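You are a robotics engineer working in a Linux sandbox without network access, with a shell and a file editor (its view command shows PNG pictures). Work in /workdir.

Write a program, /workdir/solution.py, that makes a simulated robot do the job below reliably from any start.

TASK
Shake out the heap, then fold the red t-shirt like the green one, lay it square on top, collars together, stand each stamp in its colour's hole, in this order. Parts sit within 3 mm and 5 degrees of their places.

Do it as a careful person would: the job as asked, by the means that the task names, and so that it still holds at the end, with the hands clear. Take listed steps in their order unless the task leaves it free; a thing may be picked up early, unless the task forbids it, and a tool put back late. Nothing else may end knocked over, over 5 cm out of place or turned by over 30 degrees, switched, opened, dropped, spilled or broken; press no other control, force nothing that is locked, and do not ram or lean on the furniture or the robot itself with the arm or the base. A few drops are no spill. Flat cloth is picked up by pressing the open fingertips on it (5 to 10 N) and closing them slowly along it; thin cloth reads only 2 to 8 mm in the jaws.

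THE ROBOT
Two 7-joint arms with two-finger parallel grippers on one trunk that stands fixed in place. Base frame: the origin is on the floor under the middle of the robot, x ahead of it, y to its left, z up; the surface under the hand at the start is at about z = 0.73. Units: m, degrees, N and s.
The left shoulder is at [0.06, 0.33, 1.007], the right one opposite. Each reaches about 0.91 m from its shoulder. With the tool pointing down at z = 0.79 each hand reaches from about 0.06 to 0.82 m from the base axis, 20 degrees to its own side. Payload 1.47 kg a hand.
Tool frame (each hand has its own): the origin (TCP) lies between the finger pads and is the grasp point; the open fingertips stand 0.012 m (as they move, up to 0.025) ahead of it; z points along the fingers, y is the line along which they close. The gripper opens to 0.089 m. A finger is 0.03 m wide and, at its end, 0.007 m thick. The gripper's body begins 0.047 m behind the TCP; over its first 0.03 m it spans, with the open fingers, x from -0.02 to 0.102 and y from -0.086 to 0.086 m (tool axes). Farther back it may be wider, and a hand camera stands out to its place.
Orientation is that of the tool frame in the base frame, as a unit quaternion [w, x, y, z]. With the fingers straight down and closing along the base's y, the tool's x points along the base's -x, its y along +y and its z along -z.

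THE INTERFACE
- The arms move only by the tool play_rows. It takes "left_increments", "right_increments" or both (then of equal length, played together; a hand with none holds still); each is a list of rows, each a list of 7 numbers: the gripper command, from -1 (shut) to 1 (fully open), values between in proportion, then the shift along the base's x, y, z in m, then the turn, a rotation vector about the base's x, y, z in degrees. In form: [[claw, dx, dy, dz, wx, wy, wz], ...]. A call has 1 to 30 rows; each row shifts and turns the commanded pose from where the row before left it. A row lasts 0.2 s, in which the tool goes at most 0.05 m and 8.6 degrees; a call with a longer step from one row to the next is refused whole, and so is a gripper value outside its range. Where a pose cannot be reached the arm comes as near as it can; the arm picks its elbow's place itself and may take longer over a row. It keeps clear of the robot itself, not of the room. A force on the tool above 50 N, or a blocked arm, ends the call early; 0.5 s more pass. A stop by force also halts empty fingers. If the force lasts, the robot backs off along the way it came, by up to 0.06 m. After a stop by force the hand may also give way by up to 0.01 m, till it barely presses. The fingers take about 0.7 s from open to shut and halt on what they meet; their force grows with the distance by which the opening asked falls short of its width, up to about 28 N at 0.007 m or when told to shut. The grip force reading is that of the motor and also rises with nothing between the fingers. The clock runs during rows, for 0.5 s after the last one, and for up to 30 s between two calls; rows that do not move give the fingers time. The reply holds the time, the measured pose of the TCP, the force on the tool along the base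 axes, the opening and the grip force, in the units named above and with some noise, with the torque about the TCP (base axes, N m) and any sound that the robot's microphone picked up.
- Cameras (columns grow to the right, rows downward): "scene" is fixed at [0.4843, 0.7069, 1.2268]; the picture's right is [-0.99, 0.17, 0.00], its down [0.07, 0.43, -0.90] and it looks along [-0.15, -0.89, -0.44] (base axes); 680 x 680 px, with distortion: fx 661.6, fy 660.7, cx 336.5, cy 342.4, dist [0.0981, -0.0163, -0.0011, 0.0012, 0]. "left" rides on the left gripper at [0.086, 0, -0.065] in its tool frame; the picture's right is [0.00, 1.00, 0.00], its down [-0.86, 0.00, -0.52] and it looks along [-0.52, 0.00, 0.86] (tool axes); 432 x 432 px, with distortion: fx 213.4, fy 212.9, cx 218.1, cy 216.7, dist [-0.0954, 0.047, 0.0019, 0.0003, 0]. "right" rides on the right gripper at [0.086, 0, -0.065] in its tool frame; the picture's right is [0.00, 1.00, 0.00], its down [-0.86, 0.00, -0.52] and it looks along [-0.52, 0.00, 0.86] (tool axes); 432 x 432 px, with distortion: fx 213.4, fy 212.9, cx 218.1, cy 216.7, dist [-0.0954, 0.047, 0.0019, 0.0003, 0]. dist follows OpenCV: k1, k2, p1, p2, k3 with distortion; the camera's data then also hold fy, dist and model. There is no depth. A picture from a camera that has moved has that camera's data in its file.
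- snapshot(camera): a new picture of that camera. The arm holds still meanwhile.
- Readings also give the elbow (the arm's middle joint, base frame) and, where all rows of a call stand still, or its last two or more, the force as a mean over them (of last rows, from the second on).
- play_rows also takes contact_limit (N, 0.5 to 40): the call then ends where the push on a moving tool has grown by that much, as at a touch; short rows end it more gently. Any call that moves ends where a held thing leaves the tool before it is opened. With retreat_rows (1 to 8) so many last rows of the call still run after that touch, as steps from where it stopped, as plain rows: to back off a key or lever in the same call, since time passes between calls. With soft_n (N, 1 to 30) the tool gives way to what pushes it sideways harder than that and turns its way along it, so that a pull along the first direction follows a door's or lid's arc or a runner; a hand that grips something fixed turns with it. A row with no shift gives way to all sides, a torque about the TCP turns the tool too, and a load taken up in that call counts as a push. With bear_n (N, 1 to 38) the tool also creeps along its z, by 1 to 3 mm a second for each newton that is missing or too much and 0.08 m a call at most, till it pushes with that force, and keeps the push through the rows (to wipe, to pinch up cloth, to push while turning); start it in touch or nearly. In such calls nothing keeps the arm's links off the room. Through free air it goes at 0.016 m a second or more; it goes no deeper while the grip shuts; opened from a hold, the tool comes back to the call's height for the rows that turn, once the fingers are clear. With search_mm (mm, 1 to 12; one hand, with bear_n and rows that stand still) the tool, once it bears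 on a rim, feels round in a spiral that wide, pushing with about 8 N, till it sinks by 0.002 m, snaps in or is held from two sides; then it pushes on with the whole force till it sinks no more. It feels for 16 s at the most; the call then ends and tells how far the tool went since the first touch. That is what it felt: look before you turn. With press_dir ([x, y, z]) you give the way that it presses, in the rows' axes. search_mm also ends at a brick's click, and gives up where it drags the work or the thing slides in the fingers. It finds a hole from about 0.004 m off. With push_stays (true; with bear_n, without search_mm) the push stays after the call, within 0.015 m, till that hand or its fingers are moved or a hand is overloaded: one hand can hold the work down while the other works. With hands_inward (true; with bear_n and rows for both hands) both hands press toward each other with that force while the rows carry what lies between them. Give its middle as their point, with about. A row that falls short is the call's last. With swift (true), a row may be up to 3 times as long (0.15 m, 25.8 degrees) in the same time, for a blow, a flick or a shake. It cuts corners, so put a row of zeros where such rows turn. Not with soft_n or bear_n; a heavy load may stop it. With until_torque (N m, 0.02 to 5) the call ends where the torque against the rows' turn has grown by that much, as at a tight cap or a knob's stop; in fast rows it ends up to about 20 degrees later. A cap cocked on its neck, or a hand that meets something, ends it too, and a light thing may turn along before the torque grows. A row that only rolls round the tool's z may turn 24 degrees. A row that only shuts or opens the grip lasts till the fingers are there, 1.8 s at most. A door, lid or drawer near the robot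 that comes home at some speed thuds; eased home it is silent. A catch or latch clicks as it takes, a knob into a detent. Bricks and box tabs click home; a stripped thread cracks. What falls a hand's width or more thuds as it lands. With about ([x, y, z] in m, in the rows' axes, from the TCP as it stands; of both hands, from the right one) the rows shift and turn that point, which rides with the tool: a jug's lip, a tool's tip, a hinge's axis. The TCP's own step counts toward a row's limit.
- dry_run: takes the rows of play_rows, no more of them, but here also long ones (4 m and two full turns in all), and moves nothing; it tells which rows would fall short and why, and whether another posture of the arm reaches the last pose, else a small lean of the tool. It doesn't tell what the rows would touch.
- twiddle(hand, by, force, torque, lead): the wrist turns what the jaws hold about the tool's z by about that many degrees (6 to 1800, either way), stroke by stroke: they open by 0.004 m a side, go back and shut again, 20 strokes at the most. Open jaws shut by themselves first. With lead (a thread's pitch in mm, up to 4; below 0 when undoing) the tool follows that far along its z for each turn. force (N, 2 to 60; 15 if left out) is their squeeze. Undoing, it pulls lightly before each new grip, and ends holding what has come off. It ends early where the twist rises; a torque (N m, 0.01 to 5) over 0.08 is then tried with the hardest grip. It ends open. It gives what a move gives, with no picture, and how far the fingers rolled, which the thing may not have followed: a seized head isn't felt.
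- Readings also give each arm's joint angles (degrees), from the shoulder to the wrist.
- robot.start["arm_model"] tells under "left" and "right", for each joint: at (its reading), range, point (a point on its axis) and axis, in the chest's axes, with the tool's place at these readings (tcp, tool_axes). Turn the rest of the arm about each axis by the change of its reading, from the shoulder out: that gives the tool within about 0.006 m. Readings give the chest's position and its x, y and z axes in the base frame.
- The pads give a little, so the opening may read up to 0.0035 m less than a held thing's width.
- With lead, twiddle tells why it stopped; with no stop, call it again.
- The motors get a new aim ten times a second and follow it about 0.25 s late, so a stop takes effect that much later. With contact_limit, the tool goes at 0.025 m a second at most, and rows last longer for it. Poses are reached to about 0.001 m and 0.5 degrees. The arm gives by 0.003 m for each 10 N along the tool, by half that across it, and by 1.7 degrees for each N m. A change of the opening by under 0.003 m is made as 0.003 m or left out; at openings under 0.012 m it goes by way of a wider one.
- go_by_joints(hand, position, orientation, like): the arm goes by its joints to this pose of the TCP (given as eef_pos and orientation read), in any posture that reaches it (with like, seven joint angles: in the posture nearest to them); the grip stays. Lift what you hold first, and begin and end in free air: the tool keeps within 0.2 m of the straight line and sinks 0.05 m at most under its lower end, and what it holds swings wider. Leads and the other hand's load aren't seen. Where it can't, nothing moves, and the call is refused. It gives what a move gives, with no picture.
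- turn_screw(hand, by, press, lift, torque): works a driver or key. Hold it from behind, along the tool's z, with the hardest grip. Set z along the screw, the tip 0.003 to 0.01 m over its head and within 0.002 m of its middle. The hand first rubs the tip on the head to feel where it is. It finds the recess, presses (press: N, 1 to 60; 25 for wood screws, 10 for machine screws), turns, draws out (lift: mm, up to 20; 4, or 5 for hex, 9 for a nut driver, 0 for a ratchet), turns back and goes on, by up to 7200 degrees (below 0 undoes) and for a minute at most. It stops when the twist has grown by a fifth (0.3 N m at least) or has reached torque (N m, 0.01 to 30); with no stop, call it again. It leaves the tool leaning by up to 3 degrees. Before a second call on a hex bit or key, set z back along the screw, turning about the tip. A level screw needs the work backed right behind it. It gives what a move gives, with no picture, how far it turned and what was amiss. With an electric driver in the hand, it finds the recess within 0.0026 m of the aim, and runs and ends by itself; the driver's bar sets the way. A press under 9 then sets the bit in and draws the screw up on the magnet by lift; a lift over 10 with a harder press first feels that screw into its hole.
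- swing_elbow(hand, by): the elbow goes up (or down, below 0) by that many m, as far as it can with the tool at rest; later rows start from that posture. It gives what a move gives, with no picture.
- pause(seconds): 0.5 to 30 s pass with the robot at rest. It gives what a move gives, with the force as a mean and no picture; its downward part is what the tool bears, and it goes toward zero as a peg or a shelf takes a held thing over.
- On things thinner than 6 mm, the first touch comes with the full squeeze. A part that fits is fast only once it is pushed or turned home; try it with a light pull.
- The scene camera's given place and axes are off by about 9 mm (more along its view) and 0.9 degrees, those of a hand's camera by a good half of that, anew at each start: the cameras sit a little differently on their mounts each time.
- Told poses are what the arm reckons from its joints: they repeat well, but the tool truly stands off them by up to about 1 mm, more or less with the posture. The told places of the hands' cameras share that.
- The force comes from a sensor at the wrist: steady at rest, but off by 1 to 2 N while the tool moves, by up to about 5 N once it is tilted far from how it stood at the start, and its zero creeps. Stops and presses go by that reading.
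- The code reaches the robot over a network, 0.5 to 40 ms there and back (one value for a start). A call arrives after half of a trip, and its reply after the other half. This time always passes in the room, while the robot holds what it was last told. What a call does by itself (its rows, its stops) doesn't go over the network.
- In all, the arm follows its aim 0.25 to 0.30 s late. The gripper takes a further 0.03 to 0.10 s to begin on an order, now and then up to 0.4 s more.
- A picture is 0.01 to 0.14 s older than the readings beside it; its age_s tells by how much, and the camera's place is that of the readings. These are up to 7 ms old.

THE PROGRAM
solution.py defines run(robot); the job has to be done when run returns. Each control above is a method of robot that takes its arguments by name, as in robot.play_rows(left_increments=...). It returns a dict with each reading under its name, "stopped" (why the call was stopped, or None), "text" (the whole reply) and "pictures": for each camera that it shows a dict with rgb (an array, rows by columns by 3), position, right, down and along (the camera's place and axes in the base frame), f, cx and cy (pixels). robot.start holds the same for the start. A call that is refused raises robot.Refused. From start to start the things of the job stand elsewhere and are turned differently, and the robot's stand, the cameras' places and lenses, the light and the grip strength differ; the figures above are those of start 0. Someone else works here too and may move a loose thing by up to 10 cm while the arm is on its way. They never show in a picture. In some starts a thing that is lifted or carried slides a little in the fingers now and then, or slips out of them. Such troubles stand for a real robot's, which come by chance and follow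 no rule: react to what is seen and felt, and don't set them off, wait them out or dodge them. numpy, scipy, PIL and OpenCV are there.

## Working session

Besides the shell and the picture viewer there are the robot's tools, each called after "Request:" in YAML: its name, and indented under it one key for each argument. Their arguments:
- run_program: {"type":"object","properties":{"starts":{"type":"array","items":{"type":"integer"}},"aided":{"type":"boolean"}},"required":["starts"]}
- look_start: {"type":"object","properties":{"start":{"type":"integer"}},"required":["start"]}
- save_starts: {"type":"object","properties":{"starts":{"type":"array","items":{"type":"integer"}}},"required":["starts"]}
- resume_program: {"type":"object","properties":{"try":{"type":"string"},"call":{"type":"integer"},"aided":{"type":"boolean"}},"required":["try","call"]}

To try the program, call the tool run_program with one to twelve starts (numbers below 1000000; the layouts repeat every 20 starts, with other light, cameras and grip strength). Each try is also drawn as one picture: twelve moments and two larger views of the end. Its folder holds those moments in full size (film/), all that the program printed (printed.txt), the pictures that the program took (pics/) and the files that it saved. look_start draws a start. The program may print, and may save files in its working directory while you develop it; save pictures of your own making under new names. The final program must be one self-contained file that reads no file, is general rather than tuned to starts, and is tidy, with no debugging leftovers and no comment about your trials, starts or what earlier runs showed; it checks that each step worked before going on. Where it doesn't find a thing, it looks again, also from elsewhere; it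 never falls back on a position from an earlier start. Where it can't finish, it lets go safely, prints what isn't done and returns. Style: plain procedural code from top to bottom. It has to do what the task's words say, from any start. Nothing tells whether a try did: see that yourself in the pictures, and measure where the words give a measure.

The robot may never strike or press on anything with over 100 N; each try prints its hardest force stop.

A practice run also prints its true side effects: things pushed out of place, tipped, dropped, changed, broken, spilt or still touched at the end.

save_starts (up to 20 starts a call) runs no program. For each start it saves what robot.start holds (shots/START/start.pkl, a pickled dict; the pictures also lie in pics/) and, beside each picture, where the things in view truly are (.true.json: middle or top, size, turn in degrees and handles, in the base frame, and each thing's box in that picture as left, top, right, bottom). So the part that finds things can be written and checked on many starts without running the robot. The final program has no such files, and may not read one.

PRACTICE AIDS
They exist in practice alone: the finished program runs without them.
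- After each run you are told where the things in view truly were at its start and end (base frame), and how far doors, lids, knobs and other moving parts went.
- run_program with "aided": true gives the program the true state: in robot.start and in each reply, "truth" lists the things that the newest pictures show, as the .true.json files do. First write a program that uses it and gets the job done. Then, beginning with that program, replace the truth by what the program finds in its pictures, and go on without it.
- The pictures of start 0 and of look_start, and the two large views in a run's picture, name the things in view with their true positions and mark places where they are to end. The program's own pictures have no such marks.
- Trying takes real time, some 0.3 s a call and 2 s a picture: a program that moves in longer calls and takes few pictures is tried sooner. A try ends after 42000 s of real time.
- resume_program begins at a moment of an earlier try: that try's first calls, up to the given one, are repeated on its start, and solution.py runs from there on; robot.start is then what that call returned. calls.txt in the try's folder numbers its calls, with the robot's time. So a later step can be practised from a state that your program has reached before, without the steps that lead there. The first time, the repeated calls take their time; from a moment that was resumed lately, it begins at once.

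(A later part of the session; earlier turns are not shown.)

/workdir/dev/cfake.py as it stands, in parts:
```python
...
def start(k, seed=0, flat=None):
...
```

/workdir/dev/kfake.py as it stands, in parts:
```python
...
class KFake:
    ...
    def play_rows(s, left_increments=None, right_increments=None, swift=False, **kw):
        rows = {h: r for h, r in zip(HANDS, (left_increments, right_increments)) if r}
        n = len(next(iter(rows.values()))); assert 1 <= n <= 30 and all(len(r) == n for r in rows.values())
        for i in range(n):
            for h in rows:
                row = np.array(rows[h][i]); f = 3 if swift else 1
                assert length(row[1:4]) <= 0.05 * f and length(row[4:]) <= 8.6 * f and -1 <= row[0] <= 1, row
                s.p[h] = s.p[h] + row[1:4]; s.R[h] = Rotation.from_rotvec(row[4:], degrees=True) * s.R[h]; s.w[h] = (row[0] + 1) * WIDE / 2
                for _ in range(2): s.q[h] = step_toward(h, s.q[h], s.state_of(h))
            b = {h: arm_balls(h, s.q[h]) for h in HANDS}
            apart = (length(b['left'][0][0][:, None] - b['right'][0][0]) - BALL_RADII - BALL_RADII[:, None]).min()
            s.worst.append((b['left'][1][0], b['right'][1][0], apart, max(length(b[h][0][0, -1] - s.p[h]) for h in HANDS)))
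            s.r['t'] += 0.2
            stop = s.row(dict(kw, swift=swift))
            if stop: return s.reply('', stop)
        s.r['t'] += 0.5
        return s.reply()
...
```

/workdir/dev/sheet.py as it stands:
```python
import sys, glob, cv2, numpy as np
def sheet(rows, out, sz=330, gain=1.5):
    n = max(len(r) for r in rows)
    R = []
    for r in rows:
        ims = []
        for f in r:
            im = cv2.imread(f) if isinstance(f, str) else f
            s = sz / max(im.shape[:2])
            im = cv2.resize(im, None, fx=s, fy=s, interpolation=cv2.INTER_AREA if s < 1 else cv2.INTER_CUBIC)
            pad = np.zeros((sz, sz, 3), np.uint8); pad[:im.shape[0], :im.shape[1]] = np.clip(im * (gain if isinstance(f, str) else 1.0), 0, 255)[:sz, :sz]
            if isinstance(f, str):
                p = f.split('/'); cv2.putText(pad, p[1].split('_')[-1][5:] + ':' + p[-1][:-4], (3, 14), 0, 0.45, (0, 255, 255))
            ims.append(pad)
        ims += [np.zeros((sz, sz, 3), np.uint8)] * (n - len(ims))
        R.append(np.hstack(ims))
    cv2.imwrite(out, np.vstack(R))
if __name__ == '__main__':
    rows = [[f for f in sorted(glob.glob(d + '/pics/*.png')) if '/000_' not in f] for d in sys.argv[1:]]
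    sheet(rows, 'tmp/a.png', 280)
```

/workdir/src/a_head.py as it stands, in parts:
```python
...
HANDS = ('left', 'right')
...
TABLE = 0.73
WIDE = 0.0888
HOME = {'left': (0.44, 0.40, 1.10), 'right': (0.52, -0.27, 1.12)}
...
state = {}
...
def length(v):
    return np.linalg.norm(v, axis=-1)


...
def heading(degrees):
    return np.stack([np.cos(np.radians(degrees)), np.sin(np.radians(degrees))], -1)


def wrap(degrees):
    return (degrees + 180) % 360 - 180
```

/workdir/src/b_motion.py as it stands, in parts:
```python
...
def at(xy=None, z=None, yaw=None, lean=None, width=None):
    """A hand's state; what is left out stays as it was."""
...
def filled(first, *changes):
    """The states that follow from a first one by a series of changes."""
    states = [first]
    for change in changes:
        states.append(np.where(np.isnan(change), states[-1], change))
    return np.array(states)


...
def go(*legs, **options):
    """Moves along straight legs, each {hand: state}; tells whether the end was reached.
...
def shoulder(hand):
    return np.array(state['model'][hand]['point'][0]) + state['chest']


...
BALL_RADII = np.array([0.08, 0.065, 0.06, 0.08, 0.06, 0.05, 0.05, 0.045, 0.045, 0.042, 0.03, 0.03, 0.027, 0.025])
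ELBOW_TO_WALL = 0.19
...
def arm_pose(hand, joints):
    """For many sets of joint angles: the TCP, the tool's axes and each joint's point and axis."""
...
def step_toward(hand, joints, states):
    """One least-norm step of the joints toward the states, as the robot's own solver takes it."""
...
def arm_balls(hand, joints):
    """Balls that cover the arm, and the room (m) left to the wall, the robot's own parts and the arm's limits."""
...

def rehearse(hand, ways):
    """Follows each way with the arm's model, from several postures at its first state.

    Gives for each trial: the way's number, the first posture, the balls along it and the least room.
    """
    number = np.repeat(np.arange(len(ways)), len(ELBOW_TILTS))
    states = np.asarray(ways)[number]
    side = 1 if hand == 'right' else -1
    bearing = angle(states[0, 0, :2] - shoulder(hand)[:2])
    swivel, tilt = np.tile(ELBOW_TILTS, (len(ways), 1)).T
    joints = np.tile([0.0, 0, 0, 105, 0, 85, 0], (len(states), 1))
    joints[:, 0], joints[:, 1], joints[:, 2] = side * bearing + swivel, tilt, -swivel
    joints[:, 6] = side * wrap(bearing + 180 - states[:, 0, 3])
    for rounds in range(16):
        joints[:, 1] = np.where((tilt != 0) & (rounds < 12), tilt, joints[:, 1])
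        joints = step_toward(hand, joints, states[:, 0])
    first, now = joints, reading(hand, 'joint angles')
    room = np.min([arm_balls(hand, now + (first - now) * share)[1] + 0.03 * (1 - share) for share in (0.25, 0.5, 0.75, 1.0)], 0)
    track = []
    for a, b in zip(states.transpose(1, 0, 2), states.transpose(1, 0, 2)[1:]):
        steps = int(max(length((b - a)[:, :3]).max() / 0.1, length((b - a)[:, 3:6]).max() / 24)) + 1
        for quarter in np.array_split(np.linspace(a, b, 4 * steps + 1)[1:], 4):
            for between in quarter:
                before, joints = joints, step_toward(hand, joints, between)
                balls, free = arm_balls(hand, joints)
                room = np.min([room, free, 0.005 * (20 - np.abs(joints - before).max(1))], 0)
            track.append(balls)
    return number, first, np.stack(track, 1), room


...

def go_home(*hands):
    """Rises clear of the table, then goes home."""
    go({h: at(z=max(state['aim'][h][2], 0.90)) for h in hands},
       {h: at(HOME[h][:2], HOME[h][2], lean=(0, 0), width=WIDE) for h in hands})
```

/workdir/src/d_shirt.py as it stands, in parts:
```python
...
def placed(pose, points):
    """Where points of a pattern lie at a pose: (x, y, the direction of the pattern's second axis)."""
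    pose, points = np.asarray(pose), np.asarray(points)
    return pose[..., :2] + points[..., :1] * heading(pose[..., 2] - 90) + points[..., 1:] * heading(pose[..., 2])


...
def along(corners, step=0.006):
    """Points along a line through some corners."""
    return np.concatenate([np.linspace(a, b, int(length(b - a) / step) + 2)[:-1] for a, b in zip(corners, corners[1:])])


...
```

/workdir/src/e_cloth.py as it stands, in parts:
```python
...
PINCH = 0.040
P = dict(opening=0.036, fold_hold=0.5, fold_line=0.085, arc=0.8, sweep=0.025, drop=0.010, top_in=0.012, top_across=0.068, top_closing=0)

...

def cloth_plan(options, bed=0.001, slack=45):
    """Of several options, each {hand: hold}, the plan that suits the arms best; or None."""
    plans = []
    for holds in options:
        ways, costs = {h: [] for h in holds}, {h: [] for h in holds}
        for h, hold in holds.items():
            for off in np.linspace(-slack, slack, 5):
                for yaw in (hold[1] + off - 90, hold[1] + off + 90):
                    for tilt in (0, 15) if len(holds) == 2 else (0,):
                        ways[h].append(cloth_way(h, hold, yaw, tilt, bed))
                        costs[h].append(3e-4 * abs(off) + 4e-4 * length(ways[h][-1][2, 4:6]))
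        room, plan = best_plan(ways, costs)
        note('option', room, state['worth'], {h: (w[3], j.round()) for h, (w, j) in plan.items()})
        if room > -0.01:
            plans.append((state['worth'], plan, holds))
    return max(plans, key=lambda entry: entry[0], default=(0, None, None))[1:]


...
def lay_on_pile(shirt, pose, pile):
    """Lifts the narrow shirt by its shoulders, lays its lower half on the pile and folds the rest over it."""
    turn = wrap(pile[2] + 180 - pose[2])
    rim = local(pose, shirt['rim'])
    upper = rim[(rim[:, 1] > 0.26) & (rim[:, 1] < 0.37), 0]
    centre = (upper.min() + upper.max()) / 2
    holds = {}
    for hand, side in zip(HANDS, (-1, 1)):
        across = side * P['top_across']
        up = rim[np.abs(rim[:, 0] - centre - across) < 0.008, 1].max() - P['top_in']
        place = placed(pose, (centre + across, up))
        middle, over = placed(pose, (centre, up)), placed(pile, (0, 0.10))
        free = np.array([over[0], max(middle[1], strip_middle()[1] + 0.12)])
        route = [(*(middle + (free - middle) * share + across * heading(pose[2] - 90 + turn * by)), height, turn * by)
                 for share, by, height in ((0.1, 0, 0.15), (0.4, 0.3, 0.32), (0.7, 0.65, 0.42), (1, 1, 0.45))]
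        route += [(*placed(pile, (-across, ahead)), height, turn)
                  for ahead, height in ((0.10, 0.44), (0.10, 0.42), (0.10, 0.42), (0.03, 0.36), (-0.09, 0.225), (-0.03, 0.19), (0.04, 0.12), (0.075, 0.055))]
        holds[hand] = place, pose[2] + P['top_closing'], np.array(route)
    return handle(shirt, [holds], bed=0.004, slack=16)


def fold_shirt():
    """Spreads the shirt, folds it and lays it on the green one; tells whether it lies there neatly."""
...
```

View /workdir/tmp/f1.png

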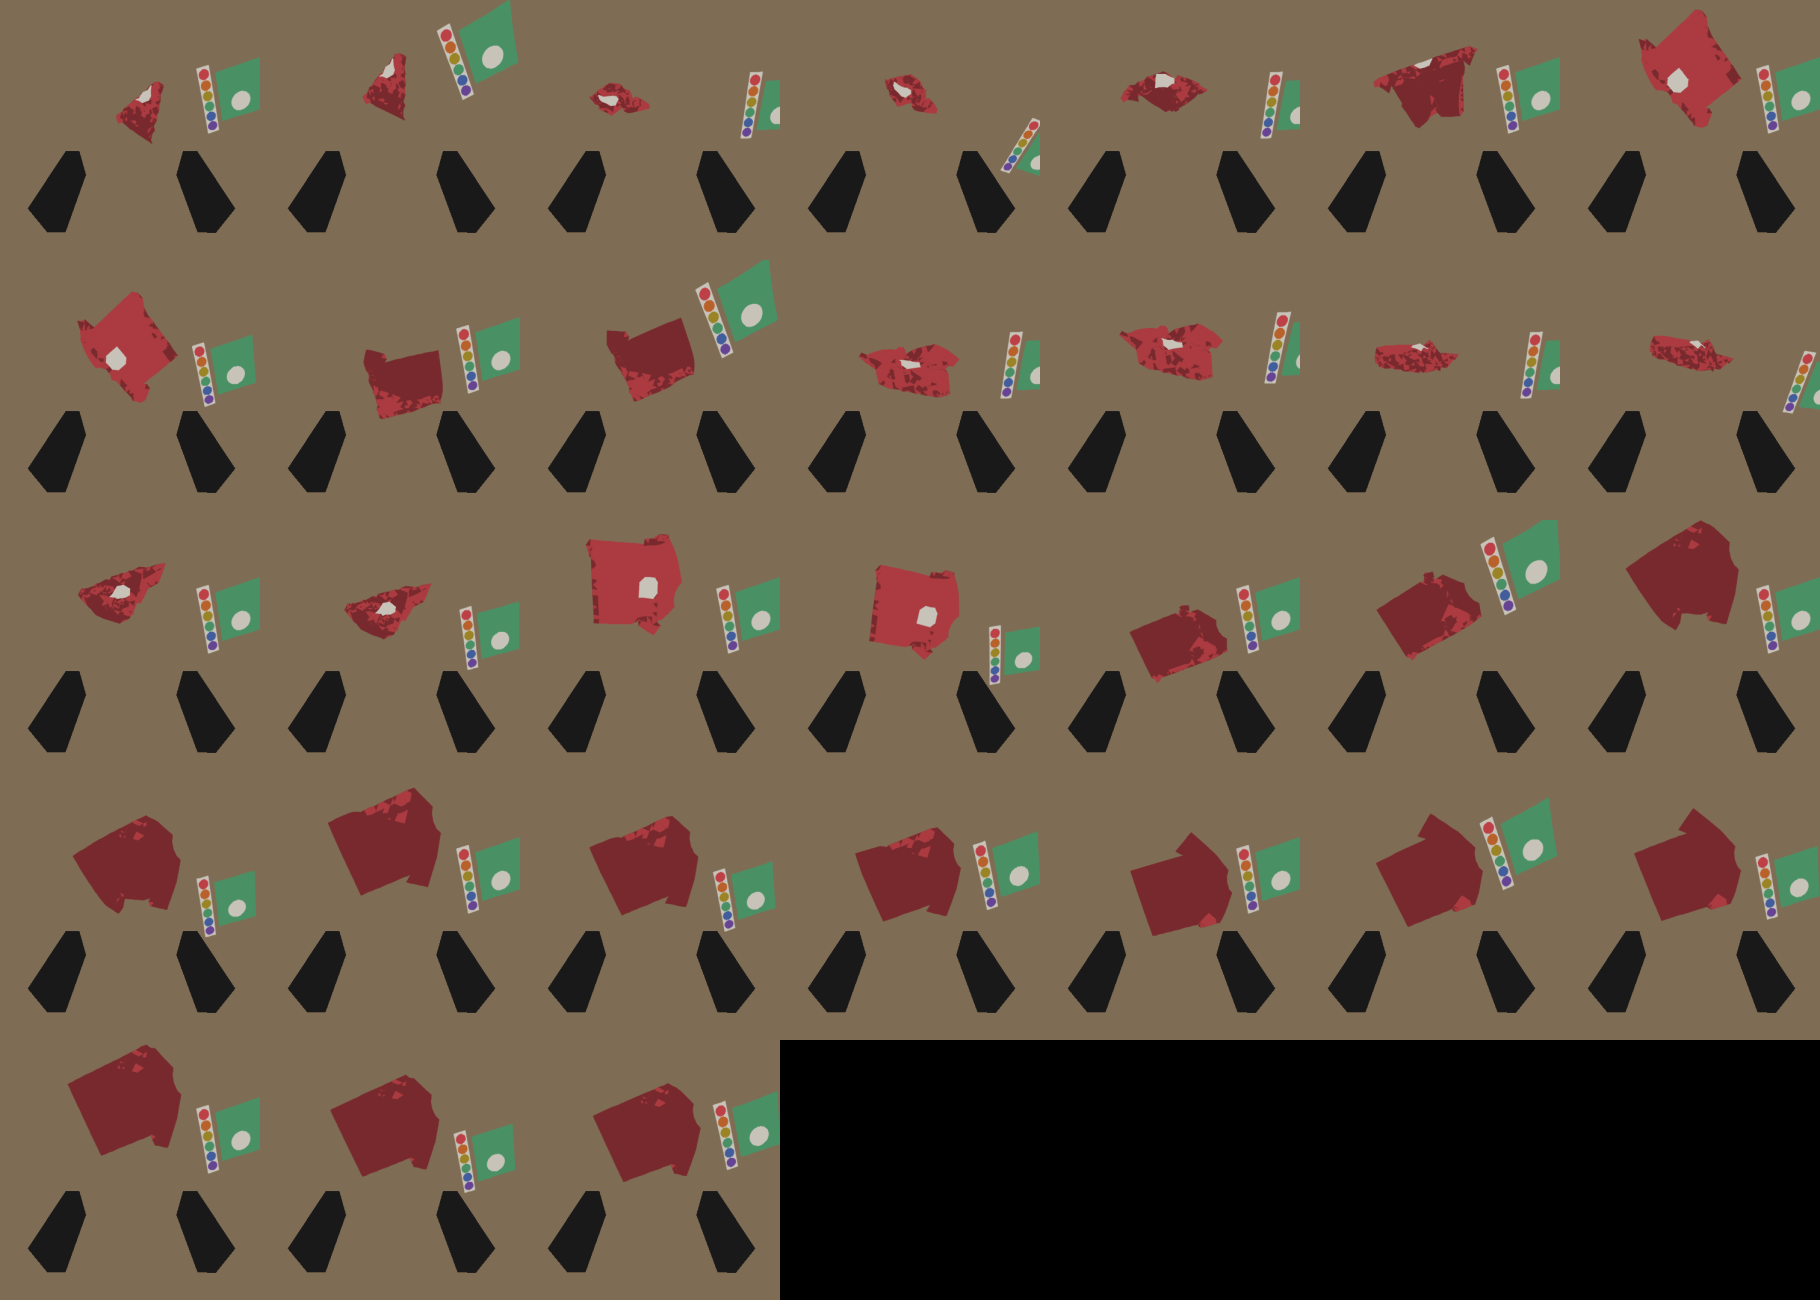

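```bash
cd /workdir; python3 - <<'EOF'
p='src/b_motion.py'; s=open(p).read()
s=s.replace('''    """Follows each way with the arm's model, from several postures at its first state.
''','''    """Follows each way and the way home with the arm's model, from several postures at its first state.
''')
s=s.replace("    states = np.asarray(ways)[number]\n","    states = np.array([np.r_[way, filled(way[-1], *way_home(hand, way[-1]))[1:]] for way in ways])[number]\n")
s=s.replace('''def go_home(*hands):
    """Rises clear of the table, then goes home."""
    go({h: at(z=max(state['aim'][h][2], 0.90)) for h in hands},
       {h: at(HOME[h][:2], HOME[h][2], lean=(0, 0), width=WIDE) for h in hands})
''','''def go_home(*hands):
    go(*[dict(zip(hands, changes)) for changes in zip(*[way_home(h, state['aim'][h]) for h in hands])])
''')
s=s.replace('''def rehearse(hand''','''def way_home(hand, s):
    """The changes that lift a hand clear of the table and bring it home."""
    return at(z=max(s[2], TABLE + 0.13)), at(HOME[hand][:2], HOME[hand][2], lean=(0, 0), width=WIDE)


def rehearse(hand''')
open(p,'w').write(s)
p='dev/kfake.py'; s=open(p).read()
s=s.replace("            s.r['t'] += 0.2\n","""            if min(s.worst[-1][:3]) < -0.02 or s.worst[-1][3] > 0.01:
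                f = sys._getframe(); names = []
                while f: names.append(f.f_code.co_name); f = f.f_back
                if names[3:6] != getattr(s, 'told', None): print('   !!', np.round(s.worst[-1], 3), names[3:6], s.p['left'], s.p['right'], s.q['left'].round(), s.q['right'].round())
                s.told = names[3:6]
            s.r['t'] += 0.2
""")
open(p,'w').write(s)
EOF
export OMP_NUM_THREADS=1; (python3 dev/cfake.py 0 2 0.53 0.38 -90;  python3 dev/cfake.py 13 3 0.49 -0.22 90) > tmp/o1 2>&1 & (python3 dev/cfake.py 0 4 0.49 -0.02 90; python3 dev/cfake.py 13 5 0.53 0.18 -90) > tmp/o2 2>&1; wait; cat tmp/o1 tmp/o2
```

```text
SHIRT 0  area 0.1387 print 35 [  0.5299   0.3795 270.    ] misfit [0.0138 0.0131] grips [0.0012 0.0019] reach [0.2399 0.2381]
option 0.0395 0.1211
FOLDED 1 True (array([  0.6103,   0.1746, -88.8542]), array([0.324 , 0.4144]))
option 0.0399 0.123
FOLDED -1 True (array([  0.532,   0.173, -90.   ]), array([0.166, 0.414]))
PILE (array([ 0.3665, -0.268 ,  0.    ]), array([0.176, 0.216]))
option -0.0641 -0.0051
LAID False None
cloth s 7 robot s 103 real 7 worst [ 0.0436 -0.0003  0.1335] 0.002609067262746909
SHIRT 0  area 0.1388 print 30 [ 0.4898 -0.2195 90.    ] misfit [0.0114 0.0131] grips [0.0009 0.0009] reach [0.2402 0.2398]
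option 0.066 0.1361
FOLDED 1 True (array([ 0.413 , -0.0137, 89.0452]), array([0.3209, 0.4143]))
option 0.0476 0.1311
FOLDED -1 True (array([ 0.49 , -0.015, 90.   ]), array([0.164, 0.414]))
PILE (array([ 0.3665, -0.468 ,  0.    ]), array([0.176, 0.216]))
option -0.0676 -0.0894
LAID False None
cloth s 6 robot s 111 real 7 worst [0.0498 0.0473 0.1321] 0.00030482621458914665
SHIRT 0  area 0.1389 print 40 [ 0.4895 -0.0196 90.    ] misfit [0.0113 0.011 ] grips [0.0008 0.0025] reach [0.2405 0.2415]
option 0.0425 0.1325
FOLDED 1 True (array([ 0.4124,  0.1863, 88.977 ]), array([0.3218, 0.4145]))
option 0.0355 0.1155
FOLDED -1 True (array([ 0.489,  0.185, 90.   ]), array([0.166, 0.414]))
PILE (array([ 0.3665, -0.268 ,  0.    ]), array([0.176, 0.216]))
option -0.0676 -0.1156
LAID False None
cloth s 6 robot s 102 real 7 worst [ 0.0354 -0.0003  0.1285] 0.002609067262746909
SHIRT 0  area 0.1387 print 34 [  0.5297   0.1798 270.    ] misfit [0.0109 0.0111] grips [0.001 0.001] reach [0.2397 0.2383]
option 0.0484 0.1331
FOLDED 1 True (array([  0.6075,  -0.0259, -91.1812]), array([0.3225, 0.4138]))
option 0.0415 0.1352
FOLDED -1 True (array([  0.5305,  -0.0242, -90.3515]), array([0.1652, 0.4142]))
PILE (array([ 0.3665, -0.468 ,  0.    ]), array([0.176, 0.216]))
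option -0.0571 -0.0801
LAID False None
cloth s 6 robot s 110 real 6 worst [0.0593 0.0435 0.1526] 0.0017798648180246855
```

```bash
cd /workdir; cat > tmp/t4.py <<'EOF'
import sys; sys.path.insert(0,'/workdir/dev')
from cfake import *
import off
def terms(hand, joints):
    tcp, axes, points, directions = arm_pose(hand, joints)
    top, elbow, wrist = points[:, 1], points[:, 3], points[:, 5]
    balls=arm_balls(hand,joints)[0]; low, high = np.array(state['model'][hand]['range']).T
    return np.array([(balls[..., 1] - BALL_RADII).min(1) - state['wall'], elbow[:, 1] - state['wall'] - ELBOW_TO_WALL,(length(balls[..., :2]) - BALL_RADII).min(1),
      (length(balls[:, 9:, :2] - shoulder(hand)[:2]) - BALL_RADII[9:]).min(1) - 0.06, 0.002 * np.minimum(joints - low, high - joints).min(1), 0.655 - length(wrist - top)])[:,0]
def explain(plan):
    q={h:j[None] for h,(w,j) in plan.items()}
    n=len(plan['left'][0])
    for k in range(1,n):
        for h,(w,_) in plan.items():
            for s in np.linspace(w[k-1],w[k],12)[1:]: q[h]=step_toward(h,q[h],s[None])
        b={h:arm_balls(h,q[h])[0][0] for h in q}
        A=length(b['left'][:,None]-b['right'])-BALL_RADII-BALL_RADII[:,None]
        print(k,'apart %.3f'%A.min(),np.array(np.unravel_index(A.argmin(),A.shape)))
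        for h in q: print('    ',h[0],plan[h][0][k][:6].round(2),q[h][0].round(),terms(h,q[h]).round(3))
bp=off.best_plan
def spy(ways,costs=None):
    room,plan=bp(ways,costs)
    if len(ways)==2 and len(ways['left'][0])>15: explain(plan)
    return room,plan
off.best_plan=spy
r=start(int(sys.argv[1]),0,[float(v) for v in sys.argv[2:]]); off.fold_shirt()
EOF
OMP_NUM_THREADS=1 python3 tmp/t4.py 0 0.53 0.38 -90
```

```text
1 apart -0.052 [5 7]
     l [  0.59  -0.02   0.85 188.    14.85   2.09] [ 19.  34.  20.  96. -32.  45.  65.] [0.388 0.54  0.231 0.504 0.168 0.132]
     r [  0.46  -0.02   0.84 180.    -0.     0.  ] [-80. -42. 108. 115.  47.  60.   6.] [0.18  0.176 0.073 0.392 0.133 0.201]
2 apart -0.052 [5 7]
     l [  0.59  -0.02   0.78 188.    14.85   2.09] [ 21.  41.  18.  96. -35.  38.  68.] [0.387 0.529 0.24  0.506 0.155 0.133]
     r [  0.46  -0.02   0.78 180.    -0.     0.  ] [-85. -47. 117. 115.  54.  54.   3.] [0.191 0.197 0.065 0.394 0.117 0.204]
3 apart -0.051 [5 7]
     l [  0.59  -0.02   0.76 188.    14.85   2.09] [ 21.  43.  16.  96. -37.  36.  69.] [0.387 0.524 0.242 0.506 0.15  0.132]
     r [  0.46  -0.02   0.76 180.    -0.     0.  ] [-87. -49. 119. 115.  56.  52.   1.] [0.194 0.204 0.064 0.394 0.111 0.204]
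4 apart -0.051 [5 7]
     l [  0.59  -0.02   0.76 188.    14.85   2.09] [ 21.  43.  17.  96. -37.  37.  69.] [0.387 0.524 0.242 0.506 0.151 0.132]
     r [  0.46  -0.02   0.76 180.    -0.     0.  ] [-86. -49. 119. 115.  56.  52.   1.] [0.194 0.203 0.064 0.394 0.112 0.204]
5 apart -0.052 [5 7]
     l [  0.59  -0.02   0.77 188.    14.85   2.09] [ 21.  42.  17.  96. -36.  38.  69.] [0.387 0.527 0.241 0.506 0.153 0.132]
     r [  0.46  -0.02   0.77 180.    -0.     0.  ] [-86. -48. 118. 115.  55.  53.   2.] [0.192 0.2   0.064 0.394 0.114 0.204]
6 apart -0.056 [5 7]
     l [  0.59  -0.02   0.91 188.    14.85   2.09] [ 18.  29.  23.  94. -28.  52.  61.] [0.389 0.549 0.223 0.5   0.174 0.126]
     r [  0.46  -0.02   0.9  180.     0.     0.  ] [-74. -37. 100. 112.  41.  66.  10.] [0.17  0.156 0.085 0.389 0.138 0.192]
7 apart -0.048 [7 7]
     l [  0.56  -0.04   1.08 161.    19.    -8.46] [ 10.  14.  33.  90. -16.  58.  28.] [0.378 0.576 0.211 0.485 0.182 0.114]
     r [  0.44   0.02   1.07 153.     0.     0.  ] [-73. -36.  89.  88.  36.  92.  44.] [0.164 0.145 0.096 0.386 0.159 0.106]
8 apart -0.054 [7 7]
     l [  0.51  -0.06   1.18 129.5   21.64 -22.05] [  3.   2.  38.  93.   2.  55. -11.] [0.367 0.59  0.199 0.445 0.176 0.124]
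     r [  0.45   0.05   1.17 121.5    2.88   2.78] [-88. -38.  90.  62.  43. 108.  80.] [0.166 0.147 0.115 0.403 0.13  0.044]
9 apart -0.064 [5 6]
     l [  0.46  -0.07   1.21  98.    11.99 -24.75] [  2.  -0.  38.  88.  12.  68. -44.] [0.346 0.59  0.197 0.419 0.181 0.106]
     r [ 0.46  0.06  1.21 90.    8.66  8.31] [-86. -39.  84.  62.  50. 104. 110.] [0.166 0.149 0.112 0.402 0.129 0.043]
10 apart -0.033 [ 8 10]
     l [  0.46  -0.32   1.19  98.    29.17 -59.25] [ 32.  24.  30.  88. -16.   6. -15.] [0.142 0.517 0.173 0.564 0.183 0.108]
     r [ 0.47 -0.2   1.19 90.    0.    0.  ] [-80. -31.  66.  83.  30. 108.  83.] [0.144 0.103 0.144 0.294 0.139 0.092]
11 apart -0.036 [ 8 10]
     l [  0.46  -0.32   1.17  98.    27.61 -56.68] [ 32.  24.  30.  88. -16.   8. -15.] [0.142 0.515 0.173 0.568 0.182 0.107]
     r [ 0.47 -0.2   1.17 90.    0.    0.  ] [-78. -33.  64.  88.  31. 106.  82.] [0.148 0.112 0.133 0.294 0.145 0.107]
12 apart -0.036 [ 8 10]
     l [  0.46  -0.32   1.17  98.    27.61 -56.68] [ 32.  24.  30.  88. -16.   8. -15.] [0.142 0.515 0.173 0.568 0.182 0.107]
     r [ 0.47 -0.2   1.17 90.    0.    0.  ] [-78. -33.  64.  88.  31. 106.  82.] [0.148 0.112 0.133 0.294 0.145 0.107]
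13 apart -0.033 [8 9]
     l [  0.39  -0.32   1.11  98.    17.41 -45.2 ] [ 35.  22.  32.  91. -13.  23. -12.] [0.132 0.515 0.163 0.552 0.181 0.115]
     r [ 0.4  -0.2   1.11 90.    0.    0.  ] [-61. -48.  49. 112.  35. 102.  75.] [0.168 0.152 0.077 0.229 0.136 0.19 ]
14 apart -0.051 [7 7]
     l [  0.27  -0.33   0.98  98.     5.79 -26.27] [ 46.  28.  30.  92. -17.  38.  -1.] [0.09  0.478 0.122 0.542 0.179 0.118]
     r [ 0.28 -0.2   0.98 90.    0.    0.  ] [-39. -75.  44. 148.  43.  98.  73.] [0.171 0.164 0.067 0.125 0.066 0.352]
15 apart -0.046 [ 9 12]
     l [  0.33  -0.32   0.95  98.     7.45 -27.79] [ 43.  33.  28.  90. -18.  32.  -5.] [0.093 0.47  0.143 0.56  0.17  0.115]
     r [ 0.34 -0.2   0.94 90.    0.    0.  ] [-48. -66.  56. 145.  49.  88.  70.] [0.172 0.183 0.057 0.175 0.071 0.339]
16 apart -0.042 [ 9 12]
     l [  0.4   -0.32   0.88  98.    10.39 -30.82] [ 42.  43.  24.  88. -22.  21.  -8.] [0.1   0.453 0.155 0.583 0.151 0.109]
     r [ 0.41 -0.2   0.87 90.    0.    0.  ] [-64. -58.  75. 140.  58.  74.  66.] [0.172 0.202 0.027 0.238 0.081 0.315]
17 apart -0.041 [7 5]
     l [  0.44  -0.32   0.81  98.    12.52 -33.08] [ 42.  52.  20.  86. -25.  12.  -9.] [0.105 0.436 0.162 0.595 0.133 0.1  ]
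     r [ 0.44 -0.2   0.81 90.    0.    0.  ] [-76. -57.  91. 137.  67.  66.  63.] [0.172 0.216 0.029 0.27  0.089 0.297]
```

```bash
cd /workdir; sed -i 's/for hand, side in zip(HANDS, (-1, 1)):\n        across/X/' src/e_cloth.py; python3 - <<'EOF'
p='src/e_cloth.py'; s=open(p).read()
s=s.replace("""    for hand, side in zip(HANDS, (-1, 1)):
        across = side""","""    for hand, side in zip(HANDS, (1, -1)):
        across = side""")
open(p,'w').write(s)
EOF
export OMP_NUM_THREADS=1; python3 tmp/t4.py 0 0.53 0.38 -90 | grep -A2 -E '^(3|9|10|14|17) '; (python3 dev/cfake.py 0 2 0.53 0.38 -90;  python3 dev/cfake.py 13 3 0.49 -0.22 90) > tmp/o1 2>&1 & (python3 dev/cfake.py 0 4 0.49 -0.02 90; python3 dev/cfake.py 13 5 0.53 0.18 -90) > tmp/o2 2>&1; wait; cat tmp/o1 tmp/o2 | grep -A3 PILE
```

```text
3 apart -0.034 [7 4]
     l [  0.46  -0.02   0.76 164.    14.42  -4.13] [ 17.  27.  23. 125. -47.  22.  63.] [0.4   0.552 0.223 0.401 0.112 0.245]
     r [  0.6   -0.02   0.76 180.    -0.     0.  ] [-113.  -59.  128.   85.   51.   61.    3.] [0.189 0.195 0.161 0.511 0.094 0.099]
--
9 apart 0.014 [12  9]
     l [  0.47   0.07   1.21  74.    -4.13 -14.42] [  4.   5.  23.  74.  13.  99. -77.] [0.463 0.599 0.212 0.348 0.153 0.068]
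     r [ 0.47 -0.08  1.2  90.    0.    0.  ] [-90. -33.  84.  66.  36. 114.  99.] [0.151 0.117 0.144 0.352 0.129 0.051]
10 apart 0.068 [12  9]
     l [  0.46  -0.19   1.2   74.    12.9  -36.64] [ 19.  11.  33.  84.   9.  50. -59.] [0.248 0.564 0.193 0.492 0.174 0.095]
     r [ 0.47 -0.34  1.19 90.    0.   -0.  ] [-80. -24.  58.  88.  21. 104.  71.] [0.036 0.062 0.183 0.271 0.148 0.107]
--
14 apart 0.018 [12  9]
     l [  0.28  -0.19   0.98  74.    -4.13 -14.42] [ 30.  12.  37. 106.   3.  53. -42.] [0.203 0.545 0.149 0.438 0.15  0.168]
     r [ 0.28 -0.34  0.98 90.   -5.    0.14] [-55. -64.  36. 151.  29.  93.  52.] [0.035 0.184 0.058 0.089 0.061 0.365]
--
17 apart 0.014 [12  9]
     l [  0.44  -0.19   0.81  74.    -4.13 -14.42] [ 29.  42.  27.  91.  -8.  42. -52.] [0.203 0.491 0.202 0.514 0.151 0.117]
     r [ 0.44 -0.34  0.81 90.    0.   -0.  ] [-91. -34.  92. 143.  49.  47.  53.] [0.036 0.127 0.138 0.246 0.076 0.329]
PILE (array([ 0.3665, -0.268 ,  0.    ]), array([0.176, 0.216]))
option -0.0495 0.0271
LAID False None
cloth s 7 robot s 103 real 7 worst [ 0.0436 -0.0003  0.1335] 0.002609067262746909
--
PILE (array([ 0.3665, -0.468 ,  0.    ]), array([0.176, 0.216]))
option -0.006 0.0484
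LAID True (array([ 0.3876, -0.4539,  5.7106]), array([0.2137, 0.1698]))
cloth s 18 robot s 123 real 8 worst [ 0.0331  0.0319 -0.006 ] 0.00030482621458914665
--
PILE (array([ 0.3665, -0.268 ,  0.    ]), array([0.176, 0.216]))
option -0.05 -0.0198
LAID False None
cloth s 6 robot s 102 real 7 worst [ 0.0354 -0.0003  0.1285] 0.002609067262746909
--
PILE (array([ 0.3665, -0.468 ,  0.    ]), array([0.176, 0.216]))
option -0.0112 0.0558
LAID False None
cloth s 6 robot s 110 real 7 worst [0.0593 0.0435 0.1526] 0.0017798648180246855
```

```bash
cd /workdir; sed -i 's/for tilt in (0, 15) if len(holds) == 2 else (0,):/for tilt in tilts:/; s/def cloth_plan(options, bed=0.001, slack=45):/def cloth_plan(options, bed=0.001, slack=45, tilts=(0,)):/; s/return handle(shirt, \[holds\], bed=0.004, slack=16)/return handle(shirt, [holds], bed=0.004, slack=P["slack"], tilts=P["tilts"])/; s/top_closing=0)/top_closing=0, slack=16, tilts=(0, 14, 28))/' src/e_cloth.py
cat > tmp/t5.py <<'EOF'
import sys; sys.path.insert(0,'/workdir/dev')
from cfake import *
import off
out=[]
off.note=lambda *a: out.append(a) if a[0]=='option' else None
off.pinch=lambda *a: False
off.give_up_hold=lambda: None
for k in (0,13):
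  r=start(k); dy=-0.2*(k==13)
  for closing in (0,):
    for th,cx,cy in [(-90,.49,.18),(-90,.53,.18),(-90,.53,.22),(-105,.51,.19),(-120,.51,.20),(90,.49,.13),(105,.51,.13),(120,.51,.13)]:
        pose=np.r_[np.array([cx,cy+dy])-0.2*heading(th),th]
        rim=placed(pose,along(np.array([(-.087,0),(.087,0),(.087,.392),(.052,.412),(0,.397),(-.052,.412),(-.087,.392),(-.087,0)]),0.002))
        P['top_closing']=closing
        off.lay_on_pile(dict(rim=rim,cloth=rim),pose,np.array([0.3665,-0.268+dy,0]))
        a=out[-1]; print(k,closing,th,cx,cy,'room %.3f worth %.3f'%a[1:3],[ (h[0],round(wrap(v[0][3]-th)),v[0][4:6].round()) for h,v in a[3].items()])
EOF
OMP_NUM_THREADS=1 python3 tmp/t5.py
```

```text
0 0 -90 0.49 0.18 room -0.000 worth 0.055 [('l', -106, array([27., -8.])), ('r', -90, array([-0., -0.]))]
0 0 -90 0.53 0.18 room -0.008 worth 0.044 [('l', -106, array([27., -8.])), ('r', -90, array([-0., -0.]))]
0 0 -90 0.53 0.22 room -0.007 worth 0.056 [('l', -98, array([28., -4.])), ('r', -90, array([-0., -0.]))]
0 0 -105 0.51 0.19 room 0.014 worth 0.076 [('l', -90, array([27., -7.])), ('r', -90, array([-0.,  0.]))]
0 0 -120 0.51 0.2 room 0.035 worth 0.105 [('l', -90, array([ 24., -14.])), ('r', -90, array([-0.,  0.]))]
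0 0 90 0.49 0.13 room -0.024 worth 0.005 [('l', 74, array([-0.,  0.])), ('r', 90, array([24., -0.]))]
0 0 105 0.51 0.13 room -0.034 worth 0.011 [('l', 74, array([-0.,  0.])), ('r', 74, array([ 4., -0.]))]
0 0 120 0.51 0.13 room 0.001 worth 0.031 [('l', -74, array([-10., -10.])), ('r', -74, array([0., 0.]))]
13 0 -90 0.49 0.18 room 0.026 worth 0.087 [('l', -106, array([27., -8.])), ('r', -74, array([-0., -0.]))]
13 0 -90 0.53 0.18 room 0.033 worth 0.098 [('l', -106, array([27., -8.])), ('r', -90, array([-0., -0.]))]
13 0 -90 0.53 0.22 room 0.035 worth 0.102 [('l', -106, array([27., -8.])), ('r', -90, array([-0., -0.]))]
13 0 -105 0.51 0.19 room 0.022 worth 0.082 [('l', -106, array([ 24., -14.])), ('r', -90, array([-0.,  0.]))]
13 0 -120 0.51 0.2 room 0.007 worth 0.080 [('l', -90, array([12., -7.])), ('r', -90, array([-0.,  0.]))]
13 0 90 0.49 0.13 room 0.008 worth 0.068 [('l', 74, array([-0.,  0.])), ('r', 106, array([13.,  4.]))]
13 0 105 0.51 0.13 room 0.010 worth 0.070 [('l', 74, array([-0.,  0.])), ('r', 74, array([14., -0.]))]
13 0 120 0.51 0.13 room 0.010 worth 0.068 [('l', 74, array([-0., -0.])), ('r', 74, array([14.,  3.]))]
```

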